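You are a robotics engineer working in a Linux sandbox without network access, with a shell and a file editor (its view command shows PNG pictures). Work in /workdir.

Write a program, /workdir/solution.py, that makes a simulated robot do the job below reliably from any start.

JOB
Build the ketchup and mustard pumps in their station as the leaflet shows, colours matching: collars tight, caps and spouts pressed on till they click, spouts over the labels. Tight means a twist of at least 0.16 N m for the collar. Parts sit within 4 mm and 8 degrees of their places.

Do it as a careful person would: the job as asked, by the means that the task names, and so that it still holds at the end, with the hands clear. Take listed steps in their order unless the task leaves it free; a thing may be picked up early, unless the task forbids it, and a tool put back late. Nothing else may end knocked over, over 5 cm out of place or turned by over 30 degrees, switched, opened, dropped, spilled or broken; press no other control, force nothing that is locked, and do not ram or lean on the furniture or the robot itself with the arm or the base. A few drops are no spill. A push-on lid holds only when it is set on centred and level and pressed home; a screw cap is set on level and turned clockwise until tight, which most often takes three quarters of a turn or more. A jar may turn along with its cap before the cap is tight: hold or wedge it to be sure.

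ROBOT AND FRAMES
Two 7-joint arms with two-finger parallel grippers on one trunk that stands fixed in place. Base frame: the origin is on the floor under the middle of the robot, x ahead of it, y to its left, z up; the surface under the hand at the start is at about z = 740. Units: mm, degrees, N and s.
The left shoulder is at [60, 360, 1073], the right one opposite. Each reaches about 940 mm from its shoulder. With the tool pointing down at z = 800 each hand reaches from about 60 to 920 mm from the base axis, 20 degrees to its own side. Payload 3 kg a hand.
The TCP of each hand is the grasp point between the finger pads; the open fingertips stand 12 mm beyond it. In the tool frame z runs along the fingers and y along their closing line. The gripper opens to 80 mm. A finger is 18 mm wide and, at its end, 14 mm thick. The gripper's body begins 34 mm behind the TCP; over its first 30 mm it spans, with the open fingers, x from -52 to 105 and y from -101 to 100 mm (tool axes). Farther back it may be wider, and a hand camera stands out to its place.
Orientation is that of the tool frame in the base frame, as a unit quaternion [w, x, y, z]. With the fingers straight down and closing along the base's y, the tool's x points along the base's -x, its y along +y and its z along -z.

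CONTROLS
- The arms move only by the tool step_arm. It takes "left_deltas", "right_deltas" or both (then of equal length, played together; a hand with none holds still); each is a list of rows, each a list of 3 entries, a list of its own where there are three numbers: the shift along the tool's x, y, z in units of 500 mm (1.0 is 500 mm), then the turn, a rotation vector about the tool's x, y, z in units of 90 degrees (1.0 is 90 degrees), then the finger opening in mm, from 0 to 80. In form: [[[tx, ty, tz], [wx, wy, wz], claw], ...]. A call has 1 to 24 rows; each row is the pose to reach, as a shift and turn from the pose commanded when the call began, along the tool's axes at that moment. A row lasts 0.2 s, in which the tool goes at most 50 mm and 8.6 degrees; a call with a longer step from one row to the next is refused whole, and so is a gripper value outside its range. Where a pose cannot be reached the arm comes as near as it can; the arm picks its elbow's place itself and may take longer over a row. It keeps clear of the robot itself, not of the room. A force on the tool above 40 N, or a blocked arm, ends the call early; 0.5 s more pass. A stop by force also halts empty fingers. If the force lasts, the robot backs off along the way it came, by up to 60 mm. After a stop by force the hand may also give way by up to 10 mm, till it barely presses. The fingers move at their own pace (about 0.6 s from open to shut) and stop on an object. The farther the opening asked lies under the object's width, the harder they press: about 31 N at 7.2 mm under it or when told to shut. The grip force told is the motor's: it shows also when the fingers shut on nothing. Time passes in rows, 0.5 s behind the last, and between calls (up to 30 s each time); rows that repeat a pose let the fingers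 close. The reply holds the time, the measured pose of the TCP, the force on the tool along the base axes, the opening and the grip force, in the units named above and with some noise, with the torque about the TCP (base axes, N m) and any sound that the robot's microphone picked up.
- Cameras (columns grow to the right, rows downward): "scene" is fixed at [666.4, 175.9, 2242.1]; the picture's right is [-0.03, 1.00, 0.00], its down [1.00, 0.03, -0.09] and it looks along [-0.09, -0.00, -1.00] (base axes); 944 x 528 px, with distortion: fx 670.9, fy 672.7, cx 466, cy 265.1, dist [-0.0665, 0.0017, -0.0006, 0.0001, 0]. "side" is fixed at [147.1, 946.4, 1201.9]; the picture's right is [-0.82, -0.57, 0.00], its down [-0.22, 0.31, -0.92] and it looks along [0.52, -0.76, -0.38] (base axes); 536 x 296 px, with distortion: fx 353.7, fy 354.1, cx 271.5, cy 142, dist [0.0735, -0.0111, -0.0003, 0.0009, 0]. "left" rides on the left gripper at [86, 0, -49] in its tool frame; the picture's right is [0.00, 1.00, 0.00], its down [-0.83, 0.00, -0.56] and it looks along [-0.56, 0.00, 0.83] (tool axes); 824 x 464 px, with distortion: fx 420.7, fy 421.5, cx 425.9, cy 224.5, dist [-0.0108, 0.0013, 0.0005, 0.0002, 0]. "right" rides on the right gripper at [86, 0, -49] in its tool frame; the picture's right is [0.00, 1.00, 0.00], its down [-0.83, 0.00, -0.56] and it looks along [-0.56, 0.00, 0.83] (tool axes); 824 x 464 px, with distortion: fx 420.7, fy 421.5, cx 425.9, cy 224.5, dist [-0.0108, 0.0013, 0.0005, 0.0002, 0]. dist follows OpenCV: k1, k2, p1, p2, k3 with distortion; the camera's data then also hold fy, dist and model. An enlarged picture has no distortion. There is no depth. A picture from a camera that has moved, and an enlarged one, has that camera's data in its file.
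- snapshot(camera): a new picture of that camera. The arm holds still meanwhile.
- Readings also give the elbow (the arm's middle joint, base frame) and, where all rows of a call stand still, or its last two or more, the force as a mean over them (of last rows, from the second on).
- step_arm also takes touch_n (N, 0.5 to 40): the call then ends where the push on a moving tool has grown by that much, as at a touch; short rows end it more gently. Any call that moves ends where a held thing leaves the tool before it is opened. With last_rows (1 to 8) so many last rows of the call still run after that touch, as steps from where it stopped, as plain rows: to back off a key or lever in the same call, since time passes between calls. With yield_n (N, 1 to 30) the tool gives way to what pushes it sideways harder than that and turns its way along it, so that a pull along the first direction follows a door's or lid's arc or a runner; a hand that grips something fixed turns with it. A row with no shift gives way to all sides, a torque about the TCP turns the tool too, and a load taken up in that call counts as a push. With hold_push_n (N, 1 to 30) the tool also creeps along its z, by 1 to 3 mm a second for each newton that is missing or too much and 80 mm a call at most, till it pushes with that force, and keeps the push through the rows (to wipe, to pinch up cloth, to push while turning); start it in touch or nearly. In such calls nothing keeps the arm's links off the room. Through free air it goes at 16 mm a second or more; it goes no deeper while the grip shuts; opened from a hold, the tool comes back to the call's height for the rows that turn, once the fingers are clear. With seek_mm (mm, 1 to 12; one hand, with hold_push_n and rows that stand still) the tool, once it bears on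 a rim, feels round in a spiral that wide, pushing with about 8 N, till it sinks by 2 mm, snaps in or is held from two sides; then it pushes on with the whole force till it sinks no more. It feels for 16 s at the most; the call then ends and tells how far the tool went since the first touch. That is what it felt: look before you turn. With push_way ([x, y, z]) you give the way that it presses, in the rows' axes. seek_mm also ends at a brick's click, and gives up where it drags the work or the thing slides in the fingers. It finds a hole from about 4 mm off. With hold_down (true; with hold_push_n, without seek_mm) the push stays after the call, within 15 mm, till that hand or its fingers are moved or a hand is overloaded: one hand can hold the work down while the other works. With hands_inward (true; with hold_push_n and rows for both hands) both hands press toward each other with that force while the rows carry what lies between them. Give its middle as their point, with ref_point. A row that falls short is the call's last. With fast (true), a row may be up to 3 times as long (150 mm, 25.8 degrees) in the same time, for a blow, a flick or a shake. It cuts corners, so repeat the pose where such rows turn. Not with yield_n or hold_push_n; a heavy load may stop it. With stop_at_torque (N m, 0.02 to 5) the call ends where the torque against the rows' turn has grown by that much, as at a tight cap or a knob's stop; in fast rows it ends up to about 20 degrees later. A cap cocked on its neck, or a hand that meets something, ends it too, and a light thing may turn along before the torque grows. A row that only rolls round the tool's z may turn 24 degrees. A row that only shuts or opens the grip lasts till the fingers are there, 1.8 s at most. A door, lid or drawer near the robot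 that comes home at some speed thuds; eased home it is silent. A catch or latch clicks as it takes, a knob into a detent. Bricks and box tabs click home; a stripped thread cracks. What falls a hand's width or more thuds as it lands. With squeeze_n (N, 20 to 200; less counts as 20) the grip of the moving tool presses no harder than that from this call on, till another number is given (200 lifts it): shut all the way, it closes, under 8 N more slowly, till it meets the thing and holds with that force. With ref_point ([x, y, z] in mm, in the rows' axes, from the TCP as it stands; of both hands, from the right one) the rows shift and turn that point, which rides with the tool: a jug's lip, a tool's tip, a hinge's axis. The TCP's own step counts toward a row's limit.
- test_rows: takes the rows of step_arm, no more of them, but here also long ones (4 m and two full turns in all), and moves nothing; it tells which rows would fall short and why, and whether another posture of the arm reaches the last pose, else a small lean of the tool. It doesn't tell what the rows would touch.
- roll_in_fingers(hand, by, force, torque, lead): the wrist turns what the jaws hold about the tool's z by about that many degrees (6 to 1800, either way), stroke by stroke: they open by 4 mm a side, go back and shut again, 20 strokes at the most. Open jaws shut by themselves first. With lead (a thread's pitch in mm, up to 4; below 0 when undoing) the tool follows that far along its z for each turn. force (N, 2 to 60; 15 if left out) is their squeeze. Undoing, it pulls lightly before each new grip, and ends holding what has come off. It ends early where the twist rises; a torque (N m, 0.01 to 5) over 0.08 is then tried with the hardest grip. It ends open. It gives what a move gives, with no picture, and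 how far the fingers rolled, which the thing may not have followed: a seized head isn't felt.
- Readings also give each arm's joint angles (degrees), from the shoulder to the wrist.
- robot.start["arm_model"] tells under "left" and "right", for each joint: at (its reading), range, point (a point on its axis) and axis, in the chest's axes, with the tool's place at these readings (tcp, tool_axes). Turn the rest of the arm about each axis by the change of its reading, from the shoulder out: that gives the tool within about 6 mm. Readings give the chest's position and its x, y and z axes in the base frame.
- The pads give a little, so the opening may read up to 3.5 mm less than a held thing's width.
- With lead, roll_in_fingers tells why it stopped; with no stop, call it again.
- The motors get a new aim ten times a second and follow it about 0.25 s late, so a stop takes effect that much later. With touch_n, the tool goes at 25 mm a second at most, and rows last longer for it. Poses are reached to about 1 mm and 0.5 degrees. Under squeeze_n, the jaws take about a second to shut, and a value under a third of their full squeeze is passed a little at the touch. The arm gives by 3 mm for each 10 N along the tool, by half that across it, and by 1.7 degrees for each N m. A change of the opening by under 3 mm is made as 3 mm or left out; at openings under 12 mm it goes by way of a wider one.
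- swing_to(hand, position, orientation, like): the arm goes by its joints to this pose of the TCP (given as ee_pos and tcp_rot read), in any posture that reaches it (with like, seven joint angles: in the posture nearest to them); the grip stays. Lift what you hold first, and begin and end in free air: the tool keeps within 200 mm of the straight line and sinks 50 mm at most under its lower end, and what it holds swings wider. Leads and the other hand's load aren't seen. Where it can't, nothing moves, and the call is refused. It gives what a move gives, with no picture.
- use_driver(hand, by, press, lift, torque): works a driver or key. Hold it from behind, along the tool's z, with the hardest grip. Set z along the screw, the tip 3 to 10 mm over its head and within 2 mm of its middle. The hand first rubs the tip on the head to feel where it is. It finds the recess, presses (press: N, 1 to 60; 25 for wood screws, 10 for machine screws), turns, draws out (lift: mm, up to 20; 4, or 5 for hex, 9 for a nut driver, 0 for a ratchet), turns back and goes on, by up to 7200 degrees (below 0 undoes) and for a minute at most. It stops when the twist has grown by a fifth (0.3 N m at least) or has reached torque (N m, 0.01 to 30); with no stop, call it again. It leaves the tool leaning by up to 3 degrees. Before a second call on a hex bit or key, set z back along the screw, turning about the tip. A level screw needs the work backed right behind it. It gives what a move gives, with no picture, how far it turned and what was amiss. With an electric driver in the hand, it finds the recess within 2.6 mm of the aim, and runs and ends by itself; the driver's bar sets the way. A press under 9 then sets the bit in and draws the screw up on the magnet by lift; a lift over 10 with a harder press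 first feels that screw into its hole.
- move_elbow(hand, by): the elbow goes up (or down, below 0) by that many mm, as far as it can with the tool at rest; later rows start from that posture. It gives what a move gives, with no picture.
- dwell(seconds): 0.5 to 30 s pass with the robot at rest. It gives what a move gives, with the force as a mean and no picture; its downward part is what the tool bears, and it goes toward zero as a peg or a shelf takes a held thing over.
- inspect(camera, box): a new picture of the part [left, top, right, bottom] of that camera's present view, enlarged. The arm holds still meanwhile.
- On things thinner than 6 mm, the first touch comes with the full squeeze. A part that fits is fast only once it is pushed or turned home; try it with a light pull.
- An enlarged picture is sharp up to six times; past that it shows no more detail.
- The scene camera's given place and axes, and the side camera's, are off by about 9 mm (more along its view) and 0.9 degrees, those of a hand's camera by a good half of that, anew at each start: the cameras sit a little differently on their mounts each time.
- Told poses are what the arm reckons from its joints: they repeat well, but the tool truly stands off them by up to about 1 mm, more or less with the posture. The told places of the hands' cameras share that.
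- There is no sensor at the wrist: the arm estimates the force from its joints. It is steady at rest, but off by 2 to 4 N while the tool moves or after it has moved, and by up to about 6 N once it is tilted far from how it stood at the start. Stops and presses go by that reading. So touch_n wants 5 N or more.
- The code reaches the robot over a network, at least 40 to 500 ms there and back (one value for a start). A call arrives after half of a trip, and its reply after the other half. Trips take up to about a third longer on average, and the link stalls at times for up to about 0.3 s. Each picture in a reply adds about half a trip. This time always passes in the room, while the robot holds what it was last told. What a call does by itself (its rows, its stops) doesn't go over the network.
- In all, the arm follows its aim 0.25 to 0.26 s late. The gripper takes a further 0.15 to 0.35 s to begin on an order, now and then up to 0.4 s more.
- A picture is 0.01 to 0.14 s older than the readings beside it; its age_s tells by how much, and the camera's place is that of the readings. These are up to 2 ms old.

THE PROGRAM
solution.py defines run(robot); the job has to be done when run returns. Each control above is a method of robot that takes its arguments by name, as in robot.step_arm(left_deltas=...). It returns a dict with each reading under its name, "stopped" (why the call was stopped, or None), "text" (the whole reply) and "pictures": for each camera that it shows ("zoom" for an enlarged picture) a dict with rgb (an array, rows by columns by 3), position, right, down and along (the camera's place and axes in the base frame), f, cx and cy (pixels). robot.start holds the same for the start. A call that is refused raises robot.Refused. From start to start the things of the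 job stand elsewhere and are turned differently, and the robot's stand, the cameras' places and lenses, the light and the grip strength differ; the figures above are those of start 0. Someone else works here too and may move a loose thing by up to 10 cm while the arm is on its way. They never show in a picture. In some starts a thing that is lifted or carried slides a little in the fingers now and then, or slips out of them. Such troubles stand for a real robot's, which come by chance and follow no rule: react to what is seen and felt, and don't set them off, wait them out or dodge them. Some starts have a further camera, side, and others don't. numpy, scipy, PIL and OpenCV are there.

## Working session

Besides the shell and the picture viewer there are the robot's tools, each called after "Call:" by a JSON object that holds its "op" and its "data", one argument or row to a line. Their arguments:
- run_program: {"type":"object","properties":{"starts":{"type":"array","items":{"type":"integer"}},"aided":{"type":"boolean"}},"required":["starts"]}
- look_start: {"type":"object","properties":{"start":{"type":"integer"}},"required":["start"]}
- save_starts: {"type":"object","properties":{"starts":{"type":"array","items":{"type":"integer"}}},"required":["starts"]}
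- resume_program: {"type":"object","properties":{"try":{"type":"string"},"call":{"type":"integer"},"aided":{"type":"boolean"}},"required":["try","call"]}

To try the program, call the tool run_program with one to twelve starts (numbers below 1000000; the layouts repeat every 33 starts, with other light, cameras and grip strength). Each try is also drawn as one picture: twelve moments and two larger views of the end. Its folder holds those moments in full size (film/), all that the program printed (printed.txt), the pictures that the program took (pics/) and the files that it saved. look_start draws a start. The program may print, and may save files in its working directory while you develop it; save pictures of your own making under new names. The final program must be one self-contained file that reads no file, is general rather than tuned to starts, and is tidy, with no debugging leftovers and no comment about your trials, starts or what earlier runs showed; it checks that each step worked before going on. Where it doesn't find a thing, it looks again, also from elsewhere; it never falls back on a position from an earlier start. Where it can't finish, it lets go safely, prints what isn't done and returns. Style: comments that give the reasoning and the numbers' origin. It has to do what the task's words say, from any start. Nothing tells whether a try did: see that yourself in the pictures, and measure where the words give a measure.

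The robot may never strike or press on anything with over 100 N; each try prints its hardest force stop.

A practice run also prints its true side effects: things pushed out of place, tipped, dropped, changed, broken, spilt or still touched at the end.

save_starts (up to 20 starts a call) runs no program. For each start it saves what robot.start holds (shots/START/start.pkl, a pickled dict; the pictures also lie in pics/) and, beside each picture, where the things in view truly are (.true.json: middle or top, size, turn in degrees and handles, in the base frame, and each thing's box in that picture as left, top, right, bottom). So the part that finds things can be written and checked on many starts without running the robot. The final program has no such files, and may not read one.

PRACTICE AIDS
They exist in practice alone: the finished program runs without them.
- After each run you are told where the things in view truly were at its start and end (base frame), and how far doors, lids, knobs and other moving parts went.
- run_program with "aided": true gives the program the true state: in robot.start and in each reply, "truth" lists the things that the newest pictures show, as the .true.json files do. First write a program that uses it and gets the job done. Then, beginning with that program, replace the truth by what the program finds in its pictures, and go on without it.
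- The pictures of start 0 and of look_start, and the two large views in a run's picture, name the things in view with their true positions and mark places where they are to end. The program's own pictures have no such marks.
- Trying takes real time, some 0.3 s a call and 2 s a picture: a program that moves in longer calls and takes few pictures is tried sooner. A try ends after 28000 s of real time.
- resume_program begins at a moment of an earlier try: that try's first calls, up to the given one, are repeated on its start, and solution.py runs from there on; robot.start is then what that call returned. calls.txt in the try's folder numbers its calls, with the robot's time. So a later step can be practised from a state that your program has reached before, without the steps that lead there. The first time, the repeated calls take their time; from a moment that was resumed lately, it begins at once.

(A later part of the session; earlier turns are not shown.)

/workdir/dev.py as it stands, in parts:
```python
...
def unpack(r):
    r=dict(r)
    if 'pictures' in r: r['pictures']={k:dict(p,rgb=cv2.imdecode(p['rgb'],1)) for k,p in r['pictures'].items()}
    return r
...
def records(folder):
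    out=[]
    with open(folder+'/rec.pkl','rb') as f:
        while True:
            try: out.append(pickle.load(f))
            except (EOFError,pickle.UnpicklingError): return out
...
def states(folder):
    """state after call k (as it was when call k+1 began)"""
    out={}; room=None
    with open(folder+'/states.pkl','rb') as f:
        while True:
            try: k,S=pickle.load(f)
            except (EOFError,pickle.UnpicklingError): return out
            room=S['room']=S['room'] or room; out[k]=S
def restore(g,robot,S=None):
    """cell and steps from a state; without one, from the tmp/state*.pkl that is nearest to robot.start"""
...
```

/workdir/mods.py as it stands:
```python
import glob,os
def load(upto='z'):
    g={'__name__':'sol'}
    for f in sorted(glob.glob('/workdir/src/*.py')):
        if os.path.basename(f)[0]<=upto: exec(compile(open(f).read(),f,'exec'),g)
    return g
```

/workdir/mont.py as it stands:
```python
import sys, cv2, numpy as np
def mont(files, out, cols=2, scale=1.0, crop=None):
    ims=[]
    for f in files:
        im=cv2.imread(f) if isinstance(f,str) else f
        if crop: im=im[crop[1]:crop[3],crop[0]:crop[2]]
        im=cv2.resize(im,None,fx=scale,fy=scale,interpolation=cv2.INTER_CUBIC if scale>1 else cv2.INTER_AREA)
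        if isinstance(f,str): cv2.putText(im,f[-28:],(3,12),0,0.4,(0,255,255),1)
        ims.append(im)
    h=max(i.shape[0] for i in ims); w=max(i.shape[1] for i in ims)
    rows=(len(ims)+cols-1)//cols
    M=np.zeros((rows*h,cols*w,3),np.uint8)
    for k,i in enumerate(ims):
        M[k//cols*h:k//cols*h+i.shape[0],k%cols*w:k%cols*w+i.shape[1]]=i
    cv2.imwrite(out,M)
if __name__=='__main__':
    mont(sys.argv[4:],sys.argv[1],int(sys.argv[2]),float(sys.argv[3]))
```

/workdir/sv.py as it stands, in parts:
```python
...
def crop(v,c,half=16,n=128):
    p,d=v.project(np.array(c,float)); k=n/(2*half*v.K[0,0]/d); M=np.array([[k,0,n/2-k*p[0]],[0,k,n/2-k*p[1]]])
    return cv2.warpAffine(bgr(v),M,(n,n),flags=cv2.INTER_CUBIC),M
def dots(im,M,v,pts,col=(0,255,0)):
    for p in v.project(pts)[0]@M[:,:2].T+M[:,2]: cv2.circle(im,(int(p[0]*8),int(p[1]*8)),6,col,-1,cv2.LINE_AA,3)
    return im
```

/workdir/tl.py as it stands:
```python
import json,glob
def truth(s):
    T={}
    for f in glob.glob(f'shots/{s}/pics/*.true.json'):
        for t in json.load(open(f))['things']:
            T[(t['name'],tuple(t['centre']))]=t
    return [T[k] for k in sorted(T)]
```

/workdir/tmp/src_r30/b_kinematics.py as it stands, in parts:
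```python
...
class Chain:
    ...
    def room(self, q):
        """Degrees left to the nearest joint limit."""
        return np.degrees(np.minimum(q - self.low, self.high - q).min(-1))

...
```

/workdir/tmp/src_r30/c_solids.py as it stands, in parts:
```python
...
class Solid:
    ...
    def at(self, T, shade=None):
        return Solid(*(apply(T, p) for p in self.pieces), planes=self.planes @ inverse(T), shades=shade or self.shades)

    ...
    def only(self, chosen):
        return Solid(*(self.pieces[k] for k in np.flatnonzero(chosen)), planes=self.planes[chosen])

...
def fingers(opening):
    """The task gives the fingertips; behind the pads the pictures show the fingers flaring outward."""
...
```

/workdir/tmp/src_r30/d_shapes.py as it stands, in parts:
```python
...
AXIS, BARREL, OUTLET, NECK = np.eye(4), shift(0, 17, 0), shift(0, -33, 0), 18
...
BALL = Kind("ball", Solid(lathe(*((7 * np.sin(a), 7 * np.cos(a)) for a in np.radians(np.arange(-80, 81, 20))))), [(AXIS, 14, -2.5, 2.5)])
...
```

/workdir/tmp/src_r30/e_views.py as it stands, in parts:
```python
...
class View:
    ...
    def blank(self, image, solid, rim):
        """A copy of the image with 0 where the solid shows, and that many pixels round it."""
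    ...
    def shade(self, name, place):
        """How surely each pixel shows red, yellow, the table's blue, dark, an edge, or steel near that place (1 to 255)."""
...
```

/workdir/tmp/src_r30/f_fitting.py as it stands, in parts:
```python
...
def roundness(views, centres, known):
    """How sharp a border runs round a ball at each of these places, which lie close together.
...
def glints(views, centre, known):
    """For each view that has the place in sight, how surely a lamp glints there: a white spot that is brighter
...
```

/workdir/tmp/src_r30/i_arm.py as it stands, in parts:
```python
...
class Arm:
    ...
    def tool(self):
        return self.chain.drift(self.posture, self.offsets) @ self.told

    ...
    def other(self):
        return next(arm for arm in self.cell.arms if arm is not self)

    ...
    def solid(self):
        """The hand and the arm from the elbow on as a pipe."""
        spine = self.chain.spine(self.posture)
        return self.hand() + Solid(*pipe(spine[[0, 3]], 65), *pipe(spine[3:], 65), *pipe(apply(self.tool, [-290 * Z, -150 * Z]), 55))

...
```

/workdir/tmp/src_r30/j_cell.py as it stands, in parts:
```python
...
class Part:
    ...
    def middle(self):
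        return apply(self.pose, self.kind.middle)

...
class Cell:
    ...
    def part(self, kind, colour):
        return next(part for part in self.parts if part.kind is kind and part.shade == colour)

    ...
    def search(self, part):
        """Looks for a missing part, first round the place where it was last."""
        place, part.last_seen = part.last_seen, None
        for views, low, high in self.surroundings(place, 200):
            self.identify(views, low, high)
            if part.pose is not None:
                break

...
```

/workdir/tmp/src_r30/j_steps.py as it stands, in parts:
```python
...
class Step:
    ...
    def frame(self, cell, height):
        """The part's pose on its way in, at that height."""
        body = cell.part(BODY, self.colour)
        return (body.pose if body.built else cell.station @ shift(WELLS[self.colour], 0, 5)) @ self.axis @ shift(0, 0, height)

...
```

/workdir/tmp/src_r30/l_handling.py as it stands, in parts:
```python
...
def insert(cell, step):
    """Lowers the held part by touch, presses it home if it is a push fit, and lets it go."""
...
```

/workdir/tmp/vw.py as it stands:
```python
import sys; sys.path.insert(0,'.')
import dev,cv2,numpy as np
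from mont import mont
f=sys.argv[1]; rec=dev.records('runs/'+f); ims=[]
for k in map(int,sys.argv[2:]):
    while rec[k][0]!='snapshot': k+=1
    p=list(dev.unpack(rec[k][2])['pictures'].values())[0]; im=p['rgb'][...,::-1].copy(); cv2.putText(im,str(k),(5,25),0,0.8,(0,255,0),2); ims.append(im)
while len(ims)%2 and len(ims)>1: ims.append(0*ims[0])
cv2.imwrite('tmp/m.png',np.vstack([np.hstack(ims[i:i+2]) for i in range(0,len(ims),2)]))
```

```bash
cd /workdir && for k in ball spring; do grep -h "confirm steel $k" runs/030_start*/log.txt | sed -E 's/.*\] ([0-9.]+) moved (\[[^]]*\]) ERR (\[[^]]*\]) tilt ([0-9]+)\/([0-9]+).*/\1 \3 t\5/' | sort -n | awk '{printf "%s; ", $0} END {print ""}' | sed 's/  */ /g' | cut -c1-2200; echo; done; grep "confirm \(red\|yellow\)" runs/030_start*/log.txt | awk '{for(i=1;i<=NF;i++) if($i=="moved" && $(i-1)<0.72) print}' | cut -c10-200
```

```text
0.0 [-1.3 -4.9 -0.1] t0; 0.0 [-166.8 -80.3 55.3] t63; 0.0 [-2.6 -4. -0.3] t0; 0.0 [-3.1 -0.9 -0.3] t0; 0.0 [-3.1 -1.8 -0.3] t0; 0.0 [-3.5 -2.9 -0.4] t0; 0.0 [-54.9 46.8 -11.7] t0; 0.0 [2.6 1.9 0.3] t0; 0.42 [-4.9 4. 0. ] t89; 0.47 [1.8 1. 1. ] t76; 0.5 [ 0.7 -0.4 0.1] t2; 0.5 [ 0.7 -0.6 0.1] t1; 0.51 [ 0.3 0.1 -0. ] t0; 0.52 [ 0.6 -0.6 0. ] t0; 0.53 [ 0.1 -0.5 0.1] t97; 0.54 [-0. 0.4 -0. ] t0; 0.55 [ 0.6 -0.2 -0. ] t0; 0.56 [-0. 0.3 -0. ] t0; 0.57 [ 0. 0.1 -0. ] t0; 0.57 [ 0.7 -0. 0. ] t130; 0.57 [ 1.2 -0. -0. ] t0; 0.58 [ 1.3 1.2 -0.3] t0; 0.58 [-0. -1.1 0. ] t0; 0.59 [ 0.3 0. -0. ] t0; 0.59 [ 0.7 -0.6 -0.3] t0; 0.6 [ 0. -0.1 0. ] t0; 0.6 [-0.3 0.2 0. ] t0; 0.6 [-0.5 0.7 -0.4] t0; 0.6 [-0.8 -0.4 0. ] t0; 0.6 [1.5 0.5 0. ] t0; 0.61 [ 0.1 -0.6 -0. ] t0; 0.61 [ 0.7 -0.2 -0. ] t0; 0.61 [ 0.8 0.3 -0. ] t0; 0.61 [-0.2 -0.3 0.1] t0; 0.61 [-0.6 -0. -0. ] t0; 0.61 [-0.8 -1.3 -0. ] t0; 0.61 [-1.3 -1. -0. ] t0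; 0.62 [ 1.1 0.8 -0. ] t0; 0.64 [-0.8 -0.5 0.1] t0; 

0.0 [ -81.9 -13.1 -111.9] t90; 0.0 [ 0.1 -1.1 -0.8] t0; 0.0 [ 0.6 0.2 -0.2] t0; 0.0 [-1.6 -0.5 0.9] t0; 0.02 [-271.6 -263.5 195.9] t0; 0.14 [ -9.7 1.1 -40.7] t0; 0.14 [-17.1 1.4 -59.8] t0; 0.14 [-17.6 1.2 -60.5] t0; 0.18 [-14.9 -1.8 -18.1] t0; 0.18 [-16.2 -1.9 -20.6] t0; 0.27 [ 22.2 -2.8 -17.9] t0; 0.27 [-0.6 -0.9 0.9] t90; 0.3 [-0.2 -0.7 1.3] t90; 0.31 [-5.3 -4.4 -4.2] t0; 0.32 [ 0.7 -0.8 0.3] t90; 0.34 [-3.6 3.1 -6.1] t0; 0.38 [-1. 0.1 1.4] t0; 0.4 [ -7.1 -0.3 -30.8] t0; 0.41 [ 0.8 -0.8 -0.8] t90; 0.5 [-0.1 1.5 0. ] t0; 0.51 [-1. 1. -0.1] t0; 0.53 [ 0.7 -1.8 0. ] t0; 0.53 [-0.5 -0.7 0.2] t90; 0.54 [ 1.3 0.2 -0.6] t0; 0.54 [-0.1 -2.6 -0.1] t0; 0.54 [-0.3 -0.6 0.1] t0; 0.56 [ 0.1 0.5 -1. ] t0; 0.57 [-0.8 -1.2 -0.3] t0; 0.6 [0.1 1.2 2.3] t0; 0.61 [ 0.3 0.7 -0.9] t0; 0.64 [ 0.4 -0.9 -0.2] t0; 0.65 [ 1.1 -0.2 -0.6] t0; 0.66 [-0.5 -0.6 -0.3] t0; 0.71 [ 14. 0. -17.5] t0; 

start12/log.txt:[297 509s] confirm red plunger [595.4 247.6 749.2] 0.71 moved [0.1 0.2 0.1] ERR [-0.4 -0.3 -1.7] tilt 0/0
start12/log.txt:[317 540s] confirm yellow plunger [ 624.  -441.5  741.6] 0.65 moved [-0.   0.1  0.1] ERR [-0.2 -0.4 -2.1] tilt 0/0
start12/log.txt:[337 572s] confirm red collar [770.5 435.1 745.5] 0.7 moved [0.5 0.4 0.7] ERR [ 0.9 -1.   0.2] tilt 17/17
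start12/log.txt:[495 1054s] confirm yellow cap [ 487.2 -451.9  740. ] 0.0 moved [0. 0. 0.] ERR [-6.4 78.9  0.1] tilt 0/0
start2/log.txt:[138 259s] confirm yellow body [559.8 -13.4 796.4] 0.68 moved [-0.   0.6 -0.6] ERR [ 1.6  0.9 -0.7] tilt 73/73 yaw -89/-88.0
start2/log.txt:[256 458s] confirm red plunger [795.8 281.2 749.3] 0.68 moved [-0.   0.5  0.1] ERR [ 1.   0.9 -1.8] tilt 0/0
start23/log.txt:[102 173s] confirm yellow body [ 743.6 -548.4  791.9] 0.49 moved [0.3 0.  0.2] ERR [0.3 1.1 0.5] tilt 63/63 yaw 122/122.0
start23/log.txt:[131 220s] confirm yellow body [ 742.8 -548.6  792.3] 0.5 moved [0.1 0.7 0. ] ERR [0.6 0.2 0.1] tilt 63/63 yaw 121/122.0
start23/log.txt:[322 539s] confirm yellow plunger [ 664.7 -328.   748.1] 0.67 moved [ 0.1 -0.2  0.2] ERR [ 0.2  0.1 -0.5] tilt 0/0
start5/log.txt:[235 361s] confirm yellow plunger [ 731.7 -423.5  746.6] 0.5 moved [ 0.1 -0.5  0.1] ERR [-0.4  0.3  0.9] tilt 0/0
start5/log.txt:[259 402s] confirm yellow plunger [ 731.7 -423.7  746.5] 0.44 moved [ 0.1 -0.2  0.1] ERR [-0.1  0.3  1. ] tilt 0/0
```

```bash
cd /workdir && cat >> sv.py <<'EOF'
_C={}
def load(f):
    if f not in _C: _C.clear(); _C[f]=dev.records('runs/'+f),dev.states('runs/'+f)
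    return _C[f]
def moment(f,k):
    """cell, steps and view for the snapshot call k (or the last one before) of run f"""
    rec,S=load(f)
    while rec[k][0]!='snapshot': k-=1
    cell,steps=dev.restore(G,None,dict(S[k-1],start=rec[0][2])); side=rec[k][1]['camera']; a=next(a for a in cell.arms if a.side==side)
    v=View(dev.unpack(rec[k][2])['pictures'][side],a,fingers(a.gap).at(a.tool)+a.other.solid()); v.truth=dev.TRUTH[:]=rec[k][2].get('truth',[]); v.k=k
    return cell,steps,v
def grep(run,pat):
    import glob,re
    for f in sorted(glob.glob(f'runs/{run}_start*')):
        for l in open(f+'/log.txt'):
            if re.search(pat,l): yield f[5:],int(l[1:].split()[0]),l.strip()
def sheet(ims,n=8,name='tmp/m.png'):
    ims=list(ims)
    while len(ims)%n: ims.append(0*ims[0])
    cv2.imwrite(name,np.vstack([np.hstack(ims[i:i+n]) for i in range(0,len(ims),n)]))
def label(im,s): cv2.putText(im,s,(2,12),0,0.42,(0,255,0),1,cv2.LINE_AA); return im
EOF
cat > tmp/b1.py <<'EOF'
import sys; sys.path.insert(0,'.')
from sv import *
ims=[]; keep=[]
for f,k,l in grep('030','confirm steel ball'):
    cell,steps,v=moment(f,k); c=v.tool[:3,3]+55*v.tool[:3,2]
    p=min((p for p in cell.parts if p.kind is BALL and p.pose is not None),key=lambda p:np.linalg.norm(p.middle-c))
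    known=cell.solid(p); g=glints([v],p.middle,known); r=roundness([v],p.middle+np.mgrid[-3:3:13j,-3:3:13j,0:1].reshape(3,-1).T,known).max()
    keep.append((f,k,v,p.middle,known))
    ims.append(label(crop(v,p.middle,20,150)[0],f"{f[9:]}:{k} g{g[0] if g else -1:.1f} r{r:.2f}"))
sheet(ims,10)
ims=[]
for f,k,l in grep('030','PLACED steel ball (?!heard: thud +ERR \[[^]]*\] tilt 99)'):
    cell,steps,v=moment(f,k); c=v.tool[:3,3]+55*v.tool[:3,2]
    st=min((s for s in steps if s.kind is BALL and s.part is not None and s.part.built),key=lambda s:np.linalg.norm(s.frame(cell,28)[:3,3]-c))
    if st.axis is OUTLET:
        g=glints([v],st.part.middle,Solid()); im,M=crop(v,st.part.middle,20,150); dots(im,M,v,st.part.middle[None])
        ims.append(label(im,f"{f[9:]}:{k} g{g[0] if g else -1:.1f} {'thud' if 'thud' in l else ''}"))
sheet(ims,10,'tmp/m2.png')
cv2.imwrite('tmp/m.png',np.vstack([cv2.imread('tmp/m.png'),cv2.imread('tmp/m2.png')]))
EOF
python tmp/b1.py
```

```text
/workdir/tmp/b1.py:12: SyntaxWarning: invalid escape sequence '\['
  for f,k,l in grep('030','PLACED steel ball (?!heard: thud +ERR \[[^]]*\] tilt 99)'):
```

View /workdir/tmp/m.png

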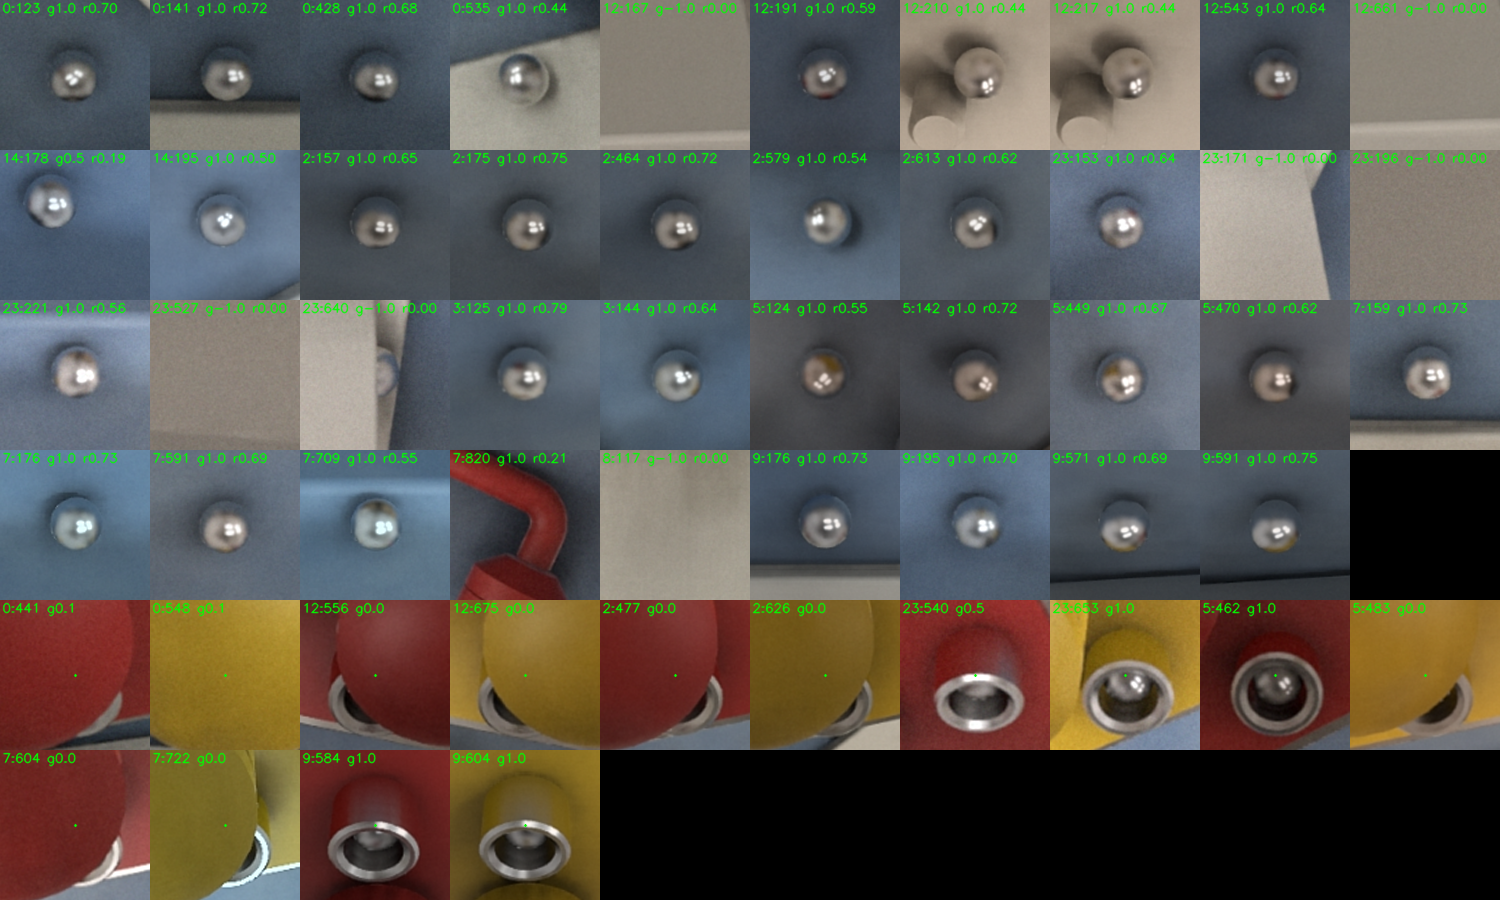

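```bash
cd /workdir && cat tmp/dbg.py | head -40; cat tmp/top.py | head -30; python tmp/vw.py 030_start8 236 242; grep -h "held .* body" runs/030_start*/log.txt | cut -c1-220
```

```text
import sys; sys.path.insert(0,'.')
from t_plan import *
s,n=map(int,sys.argv[1].split(':')); cell=world(s); steps=leaflet_steps()
for st_ in steps[:n]: st_.part=choose_part(cell,st_); st_.settle(cell)
step=steps[n]; part=step.part=choose_part(cell,step); P=Planner(cell,step)
print('station',cell.station[:3,3],heading(cell.station[:3,0]),'goal',P.goal[:3,3])
for a in cell.arms:
    ok=[(round(lean_of(g.tool)),g.tool[:3,3].round()) for g in P.placeable[::7] if P.placing(a,g)]
    print(a.side,len(ok),'of',len(P.placeable[::7]),ok[:8])
plan=picking(cell,part,P.onward_costs); print(plan.arm.side,plan.cost,fake_down(cell,part,plan),part.pose)
for a in cell.arms:
    cell2=SimpleNamespace(arms=[a],solid=cell.solid); p=picking(cell2,part,tight=False); print(a.side,p and (p.cost,lean_of(p.grasp.tool),p.grasp.tool[:3,3],p.grasp.width, P.meeting(a,p.grasp) is not None))
    p=picking(cell2,part,P.onward_costs,tight=False); print(a.side,p and (p.cost,lean_of(p.grasp.tool),p.grasp.tool[:3,3],p.grasp.width))
"""top view of the world model of starts"""
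import sys; sys.path.insert(0,'.')
from sv import *
from t_plan import world
def draw(cell,hands=(),k=0.55):
    im=np.full((int(700*k),int(1500*k),3),255,np.uint8); S=cell.solid()
    P=lambda p:((p[:,[1,0]]-[-720,400])*k).astype(np.int32)
    for piece,sh in sorted(zip(S.pieces,S.shades),key=lambda x:x[0][...,2].max()):
        z=piece[...,2].max(); col={'red':(0,0,220),'yellow':(0,190,230),'steel':(200,120,0)}.get(sh,(235,235,235) if z<741 else (200,200,200) if z<750 else (130,130,130))
        cv2.fillConvexPoly(im,cv2.convexHull(P(piece.reshape(-1,3))),col)
    for H in hands:
        for piece in H.pieces: cv2.polylines(im,[cv2.convexHull(P(piece.reshape(-1,3)))],True,(0,160,0))
    for x in range(500,1100,100): cv2.putText(im,str(x),(0,int((x-400)*k)),0,0.35,(0,0,0))
    for y in range(-600,800,200): cv2.putText(im,str(y),(int((y+720)*k),10),0,0.35,(0,0,0))
    return im
if __name__=='__main__':
    ims=[]
    for s in map(int,sys.argv[1:]):
        im=draw(world(s)); cv2.putText(im,str(s),(40,40),0,1,(0,0,0),2); ims.append(im)
    ims+=[ims[0]*0]*(len(ims)%2)
    cv2.imwrite('tmp/m.png',np.vstack([np.hstack(ims[i:i+2]) for i in range(0,len(ims),2)]))
[126 230s] held red body 0.9 change [-1.6  0.2  1.3] [0.2 0.2 0. ] before ERR [ 0.4 -0.4 -0.5] tilt 37/37 yaw 17/17.0 after ERR [-1.2 -0.2  0.9] tilt 37/37 yaw 17/17.0
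[138 233s] held yellow body 0.88 change [ 0.9 -0.5  1.3] [ 0.8 -0.7  0.3] before ERR [-0.8  1.2 -1.3] tilt 53/53 yaw 50/50.0 after ERR [ 0.1  0.6 -0.4] tilt 53/53 yaw 50/50.0
[155 287s] held yellow body 0.87 change [-0.6 -0.3  1.2] [-0.9  0.3  0. ] before ERR [-0.3  0.7 -0.5] tilt 52/52 yaw 64/63.0 after ERR [-0.9  0.4  0.9] tilt 52/52 yaw 63/63.0
```

View /workdir/tmp/m.png

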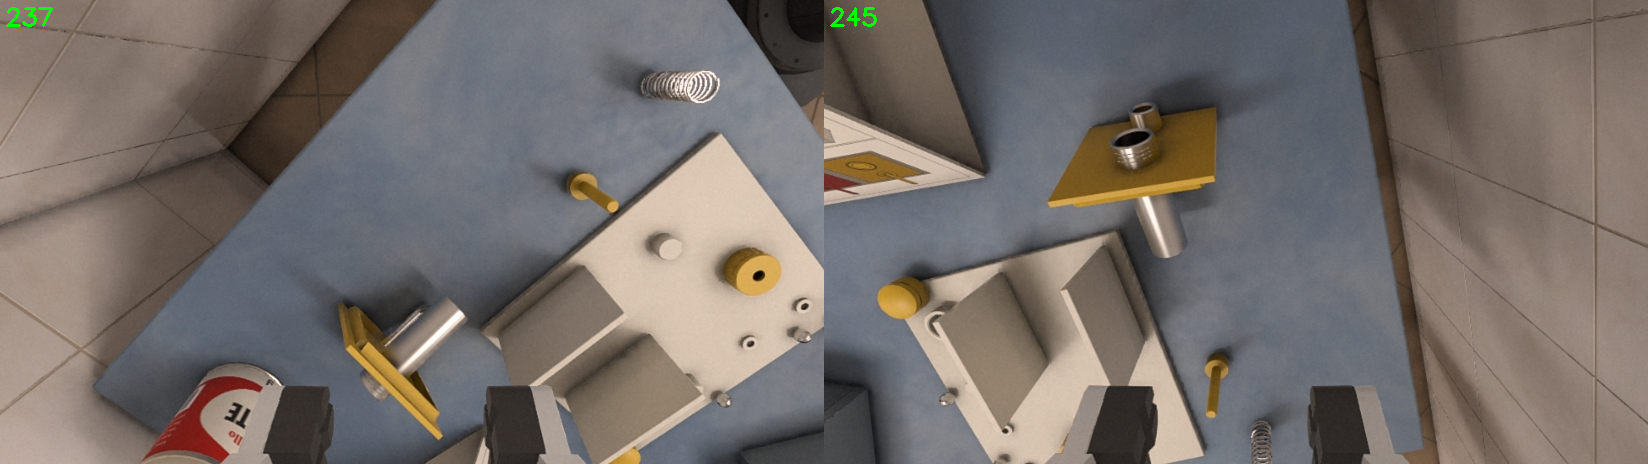

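```bash
cd /workdir && grep -h "steel spring" runs/030_start{2,3,7,14,23}/log.txt | grep -E "found|confirm" | sed -E 's/steel spring //; s/ +/ /g' | cut -c1-110 | head -70; cat > tmp/s1.py <<'EOF'
import sys; sys.path.insert(0,'.')
from sv import *
def search_views(f,k):
    """the run of snapshots that ends at call k"""
    rec,S=load(f); ks=[]
    while rec[k][0] in('snapshot','dwell','swing_to'):
        if rec[k][0]=='snapshot': ks.append(k)
        k-=1
    M=[moment(f,k) for k in ks[::-1]]
    return M[-1][0],[m[2] for m in M]
if __name__=='__main__':
    ims=[]
    for a in sys.argv[1:]:
        s,k,x,y=map(int,a.split(':')); cell,V=search_views(f'030_start{s}',k)
        t=min((t for v in V for t in v.truth if t['name']=='spring'),key=lambda t:np.hypot(t['centre'][0]-x,t['centre'][1]-y)); c=np.array(t['centre']); print(s,k,len(V),c,t['tilt'])
        row=[crop(v,c,70,190) for v in V[:8]]; ims+=[r[0] for r in row]+[0*row[0][0]]*(8-len(row))
        ims+=[cv2.cvtColor(cv2.warpAffine(v.blank(v.shade('steel',c),cell.room.only(cell.room.shades=='steel'),2),r[1],(190,190)),cv2.COLOR_GRAY2BGR) for v,r in zip(V,row)]+[0*row[0][0]]*(8-len(row))
    sheet(ims,8)
EOF
```

```text
[79 103s] found [ 515.1 -236.8 749.8] [-100. -2.7 0.6] 0.66 ERR [ 1.1 0.2 -1.2] tilt 90/90
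[79 103s] found [588.8 379.2 780.7] [ -1.9 1.7 -100. ] 0.47 ERR [-0.2 1.2 -2.3] tilt 179/0
[193 348s] confirm [588.8 379.2 780.7] 0.6 moved [-0. -0. -0.] ERR [0.1 1.2 2.3] tilt 180/0
[212 382s] confirm [ 515.1 -237.7 750.3] 0.3 moved [-0. -0.9 -0. ] ERR [-0.2 -0.7 1.3] tilt 90/90
[232 413s] found [ 512.9 -237.2 750.5] [-99.9 -3. -2.5] 0.65 ERR [-1.1 -0.2 -0.5] tilt 91/90
[237 428s] confirm [ 512.9 -237.8 750.9] 0.41 moved [-0. -0.6 -0. ] ERR [ 0.8 -0.8 -0.8] tilt 91/90
[80 135s] found [875.6 16. 774.5] [ 2.2 2.1 -100. ] 0.5 ERR [ 1.6 -1. -0.5] tilt 178/0
[80 135s] found [756.7 242.5 775.9] [ 1.4 1.6 -100. ] 0.49 ERR [-0.3 -0.5 0.9] tilt 179/0
[163 331s] confirm [756.6 243.7 775.9] 0.61 moved [0. 1.2 0. ] ERR [ 0.3 0.7 -0.9] tilt 180/0
[181 362s] confirm [875.6 16. 775. ] 0.0 moved [0. 0. 0.] ERR [-1.6 -0.5 0.9] tilt 180/0
[195 387s] found [877.5 15.3 798.1] [ -0.3 -0.3 -100. ] 0.58 ERR [ 3.5 -1.7 23.1] tilt 180/0
[199 398s] confirm [876.6 13.6 798.1] 0.18 moved [ 0. -1.9 0. ] ERR [-14.9 -1.8 -18.1] tilt 180/0
[212 421s] found [877.5 15.3 800.9] [ -1.3 -0.5 100. ] 0.59 ERR [ 3.5 -1.7 25.9] tilt 1/0
[216 432s] confirm [876.8 13.8 800.9] 0.18 moved [ 0. -1.7 0. ] ERR [-16.2 -1.9 -20.6] tilt 0/0
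[233 464s] found [876.8 15.1 797.1] [ -1.2 1.6 100. ] 0.57 ERR [ 2.8 -1.9 22.1] tilt 1/0
[237 471s] confirm [877.1 15.7 797.1] 0.71 moved [ 0.1 -0.6 0. ] ERR [ 14. 0. -17.5] tilt 0/0
[254 508s] found [877.7 15.5 803.4] [ -0.7 0.4 100. ] 0.54 ERR [ 3.7 -1.5 28.4] tilt 0/0
[258 518s] confirm [876.1 20.5 803.4] 0.27 moved [-0. -5.2 -0. ] ERR [ 22.2 -2.8 -17.9] tilt 0/0
[357 697s] found [992.5 545. 859.5] [-22.3 96.9 10.4] 0.44 ERR [318.5 376. 63.5] tilt 84/0
[514 998s] found [595.5 38. 800.5] [ -0.6 100. 0.4] 0.46 ERR [ -78.5 -131. 4.5] tilt 90/0
[533 1060s] found [595.2 11.1 807.9] [ 2.7 96.4 -26.4] 0.36 ERR [ -78.8 -157.9 11.9] tilt 105/0
[635 1256s] found [948.2 483.3 884. ] [ -8.1 -99.6 4.3] 0.41 ERR [274.2 314.3 88. ] tilt 88/0
[639 1273s] confirm [947.9 483.4 883.9] 0.02 moved [0. 0.3 0. ] ERR [-271.6 -263.5 195.9] tilt 88/0
[80 100s] found [ 810. -122.5 774.9] [-3.6 0.9 99.9] 0.46 ERR [ 0. -2.5 -0.1] tilt 2/0
[80 100s] found [805.1 12.8 775.8] [ 2.8 1.9 -99.9] 0.37 ERR [ 0.1 -1.2 0.8] tilt 178/0
[85 141s] confirm [805.1 12.8 775.8] 0.0 moved [0. 0. 0.] ERR [ 0.1 -1.1 -0.8] tilt 180/0
[99 158s] found [806.6 14. 837.9] [12.4 5.3 99.1] 0.59 ERR [ 1.6 0. 62.9] tilt 8/0
[196 318s] confirm [ 809.8 -121.9 775. ] 0.53 moved [0. 0.6 0. ] ERR [ 0.7 -1.8 0. ] tilt 0/0
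[214 347s] confirm [806.4 15.4 837.9] 0.14 moved [0. 1.4 0. ] ERR [-17.6 1.2 -60.5] tilt 0/0
[228 368s] found [803.9 14.6 816.8] [12.4 1. 99.2] 0.54 ERR [-1.1 0.6 41.8] tilt 7/0
[233 381s] confirm [803.9 14.8 816.8] 0.14 moved [ 0. 0.2 -0. ] ERR [ -9.7 1.1 -40.7] tilt 0/0
[248 404s] found [806. 14.4 837.2] [12.1 4.2 99.2] 0.57 ERR [ 1. 0.4 62.2] tilt 7/0
[253 418s] confirm [806. 15.4 837.2] 0.14 moved [0. 1. 0.] ERR [-17.1 1.4 -59.8] tilt 0/0
[271 446s] found [802.9 13.8 806.6] [-11.8 2.5 -99.3] 0.53 ERR [-2.1 -0.2 31.6] tilt 173/0
[276 459s] confirm [804.7 12.9 806.6] 0.4 moved [ 0. -2. -0.] ERR [ -7.1 -0.3 -30.8] tilt 180/0
[294 487s] found [799.7 14.7 780. ] [-10.8 5.1 -99.3] 0.57 ERR [-5.3 0.7 5. ] tilt 173/0
[298 493s] confirm [799.1 13.4 780. ] 0.34 moved [0. 1.4 0. ] ERR [-3.6 3.1 -6.1] tilt 180/0
[347 610s] found [503.9 31.2 775.3] [-0.1 5. 99.9] 0.57 ERR [ 0.9 -0.8 0.3] tilt 3/0
[351 621s] confirm [503.8 30.8 775.3] 0.57 moved [ 0. -0.4 0. ] ERR [-0.8 -1.2 -0.3] tilt 0/0
[80 99s] found [872.4 167.2 773.6] [ 1.3 3.1 99.9] 0.59 ERR [-0.6 0.2 -1.4] tilt 2/0
[80 99s] found [ 519.2 -216. 773.9] [ 2.2 3.4 -99.9] 0.53 ERR [ 0.2 1. -1.1] tilt 178/0
[119 197s] confirm [872.4 167.2 775. ] 0.0 moved [0. 0. 0.] ERR [ 0.6 0.2 -0.2] tilt 0/0
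[134 216s] found [867.6 170. 778.4] [ -9.2 5.8 -99.4] 0.61 ERR [-5.4 3. 3.4] tilt 174/0
[216 365s] confirm [ 519.1 -215.5 775. ] 0.5 moved [0. 0.5 0. ] ERR [-0.1 1.5 0. ] tilt 180/0
[234 410s] confirm [868.1 172.4 778.4] 0.31 moved [ 0. -2.5 0. ] ERR [-5.3 -4.4 -4.2] tilt 180/0
[252 439s] found [882.9 81.6 752.4] [ 78.6 -61.8 -2.4] 0.71 ERR [-0.1 2.6 1.4] tilt 91/90
[265 480s] found [882.6 80.7 751.8] [ 79.2 -61.1 0.8] 0.72 ERR [-0.4 1.7 0.8] tilt 90/90
[278 524s] found [882.3 80.6 751.8] [ 79.6 -60.5 -2.2] 0.7 ERR [-0.7 1.6 0.8] tilt 91/90
[290 566s] found [882.8 80.5 751.5] [ 79.7 -60.4 -0.4] 0.73 ERR [-0.2 1.5 0.5] tilt 90/90
[303 614s] found [896.8 64.7 888.9] [-6. 0.5 99.8] 0.39 ERR [ 13.8 -14.3 137.9] tilt 3/90
[307 626s] confirm [896.8 64.7 888.9] 0.0 moved [0. 0. 0.] ERR [ -81.9 -13.1 -111.9] tilt 0/90
[635 1084s] found [1018.8 605.5 845.3] [-1.4 99.9 3.4] 0.55 ERR [249.8 453.5 49.3] tilt 88/0
[79 102s] found [ 527. -454.2 749.1] [98.9 14.6 -1.1] 0.66 ERR [ 1. -0.2 -1.9] tilt 91/90
[79 102s] found [770.1 88.4 776. ] [ -0.7 -2.4 100. ] 0.6 ERR [0.1 1.4 1. ] tilt 1/0
[239 396s] confirm [770.9 87.6 775.9] 0.54 moved [0. 1.1 0. ] ERR [ 1.3 0.2 -0.6] tilt 0/0
[258 431s] confirm [ 527.1 -454.8 750.5] 0.27 moved [ 0. -0.6 0. ] ERR [-0.6 -0.9 0.9] tilt 91/90
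[278 461s] found [ 525.6 -454.2 750. ] [98.9 14.9 0.9] 0.73 ERR [-0.4 -0.2 -1. ] tilt 90/90
[283 471s] confirm [ 525.7 -454.8 750.4] 0.32 moved [ 0. -0.6 0. ] ERR [ 0.7 -0.8 0.3] tilt 89/90
```

```bash
cd /workdir && python tmp/s1.py 3:195:874:17 7:99:805:14 14:134:873:167 14:252:883:80
```

```text
3 195 4 [874.  17. 775.] 0
7 99 4 [805.  14. 775.] 0
14 134 4 [873. 167. 775.] 0
14 252 4 [883.  79. 751.] 90
```

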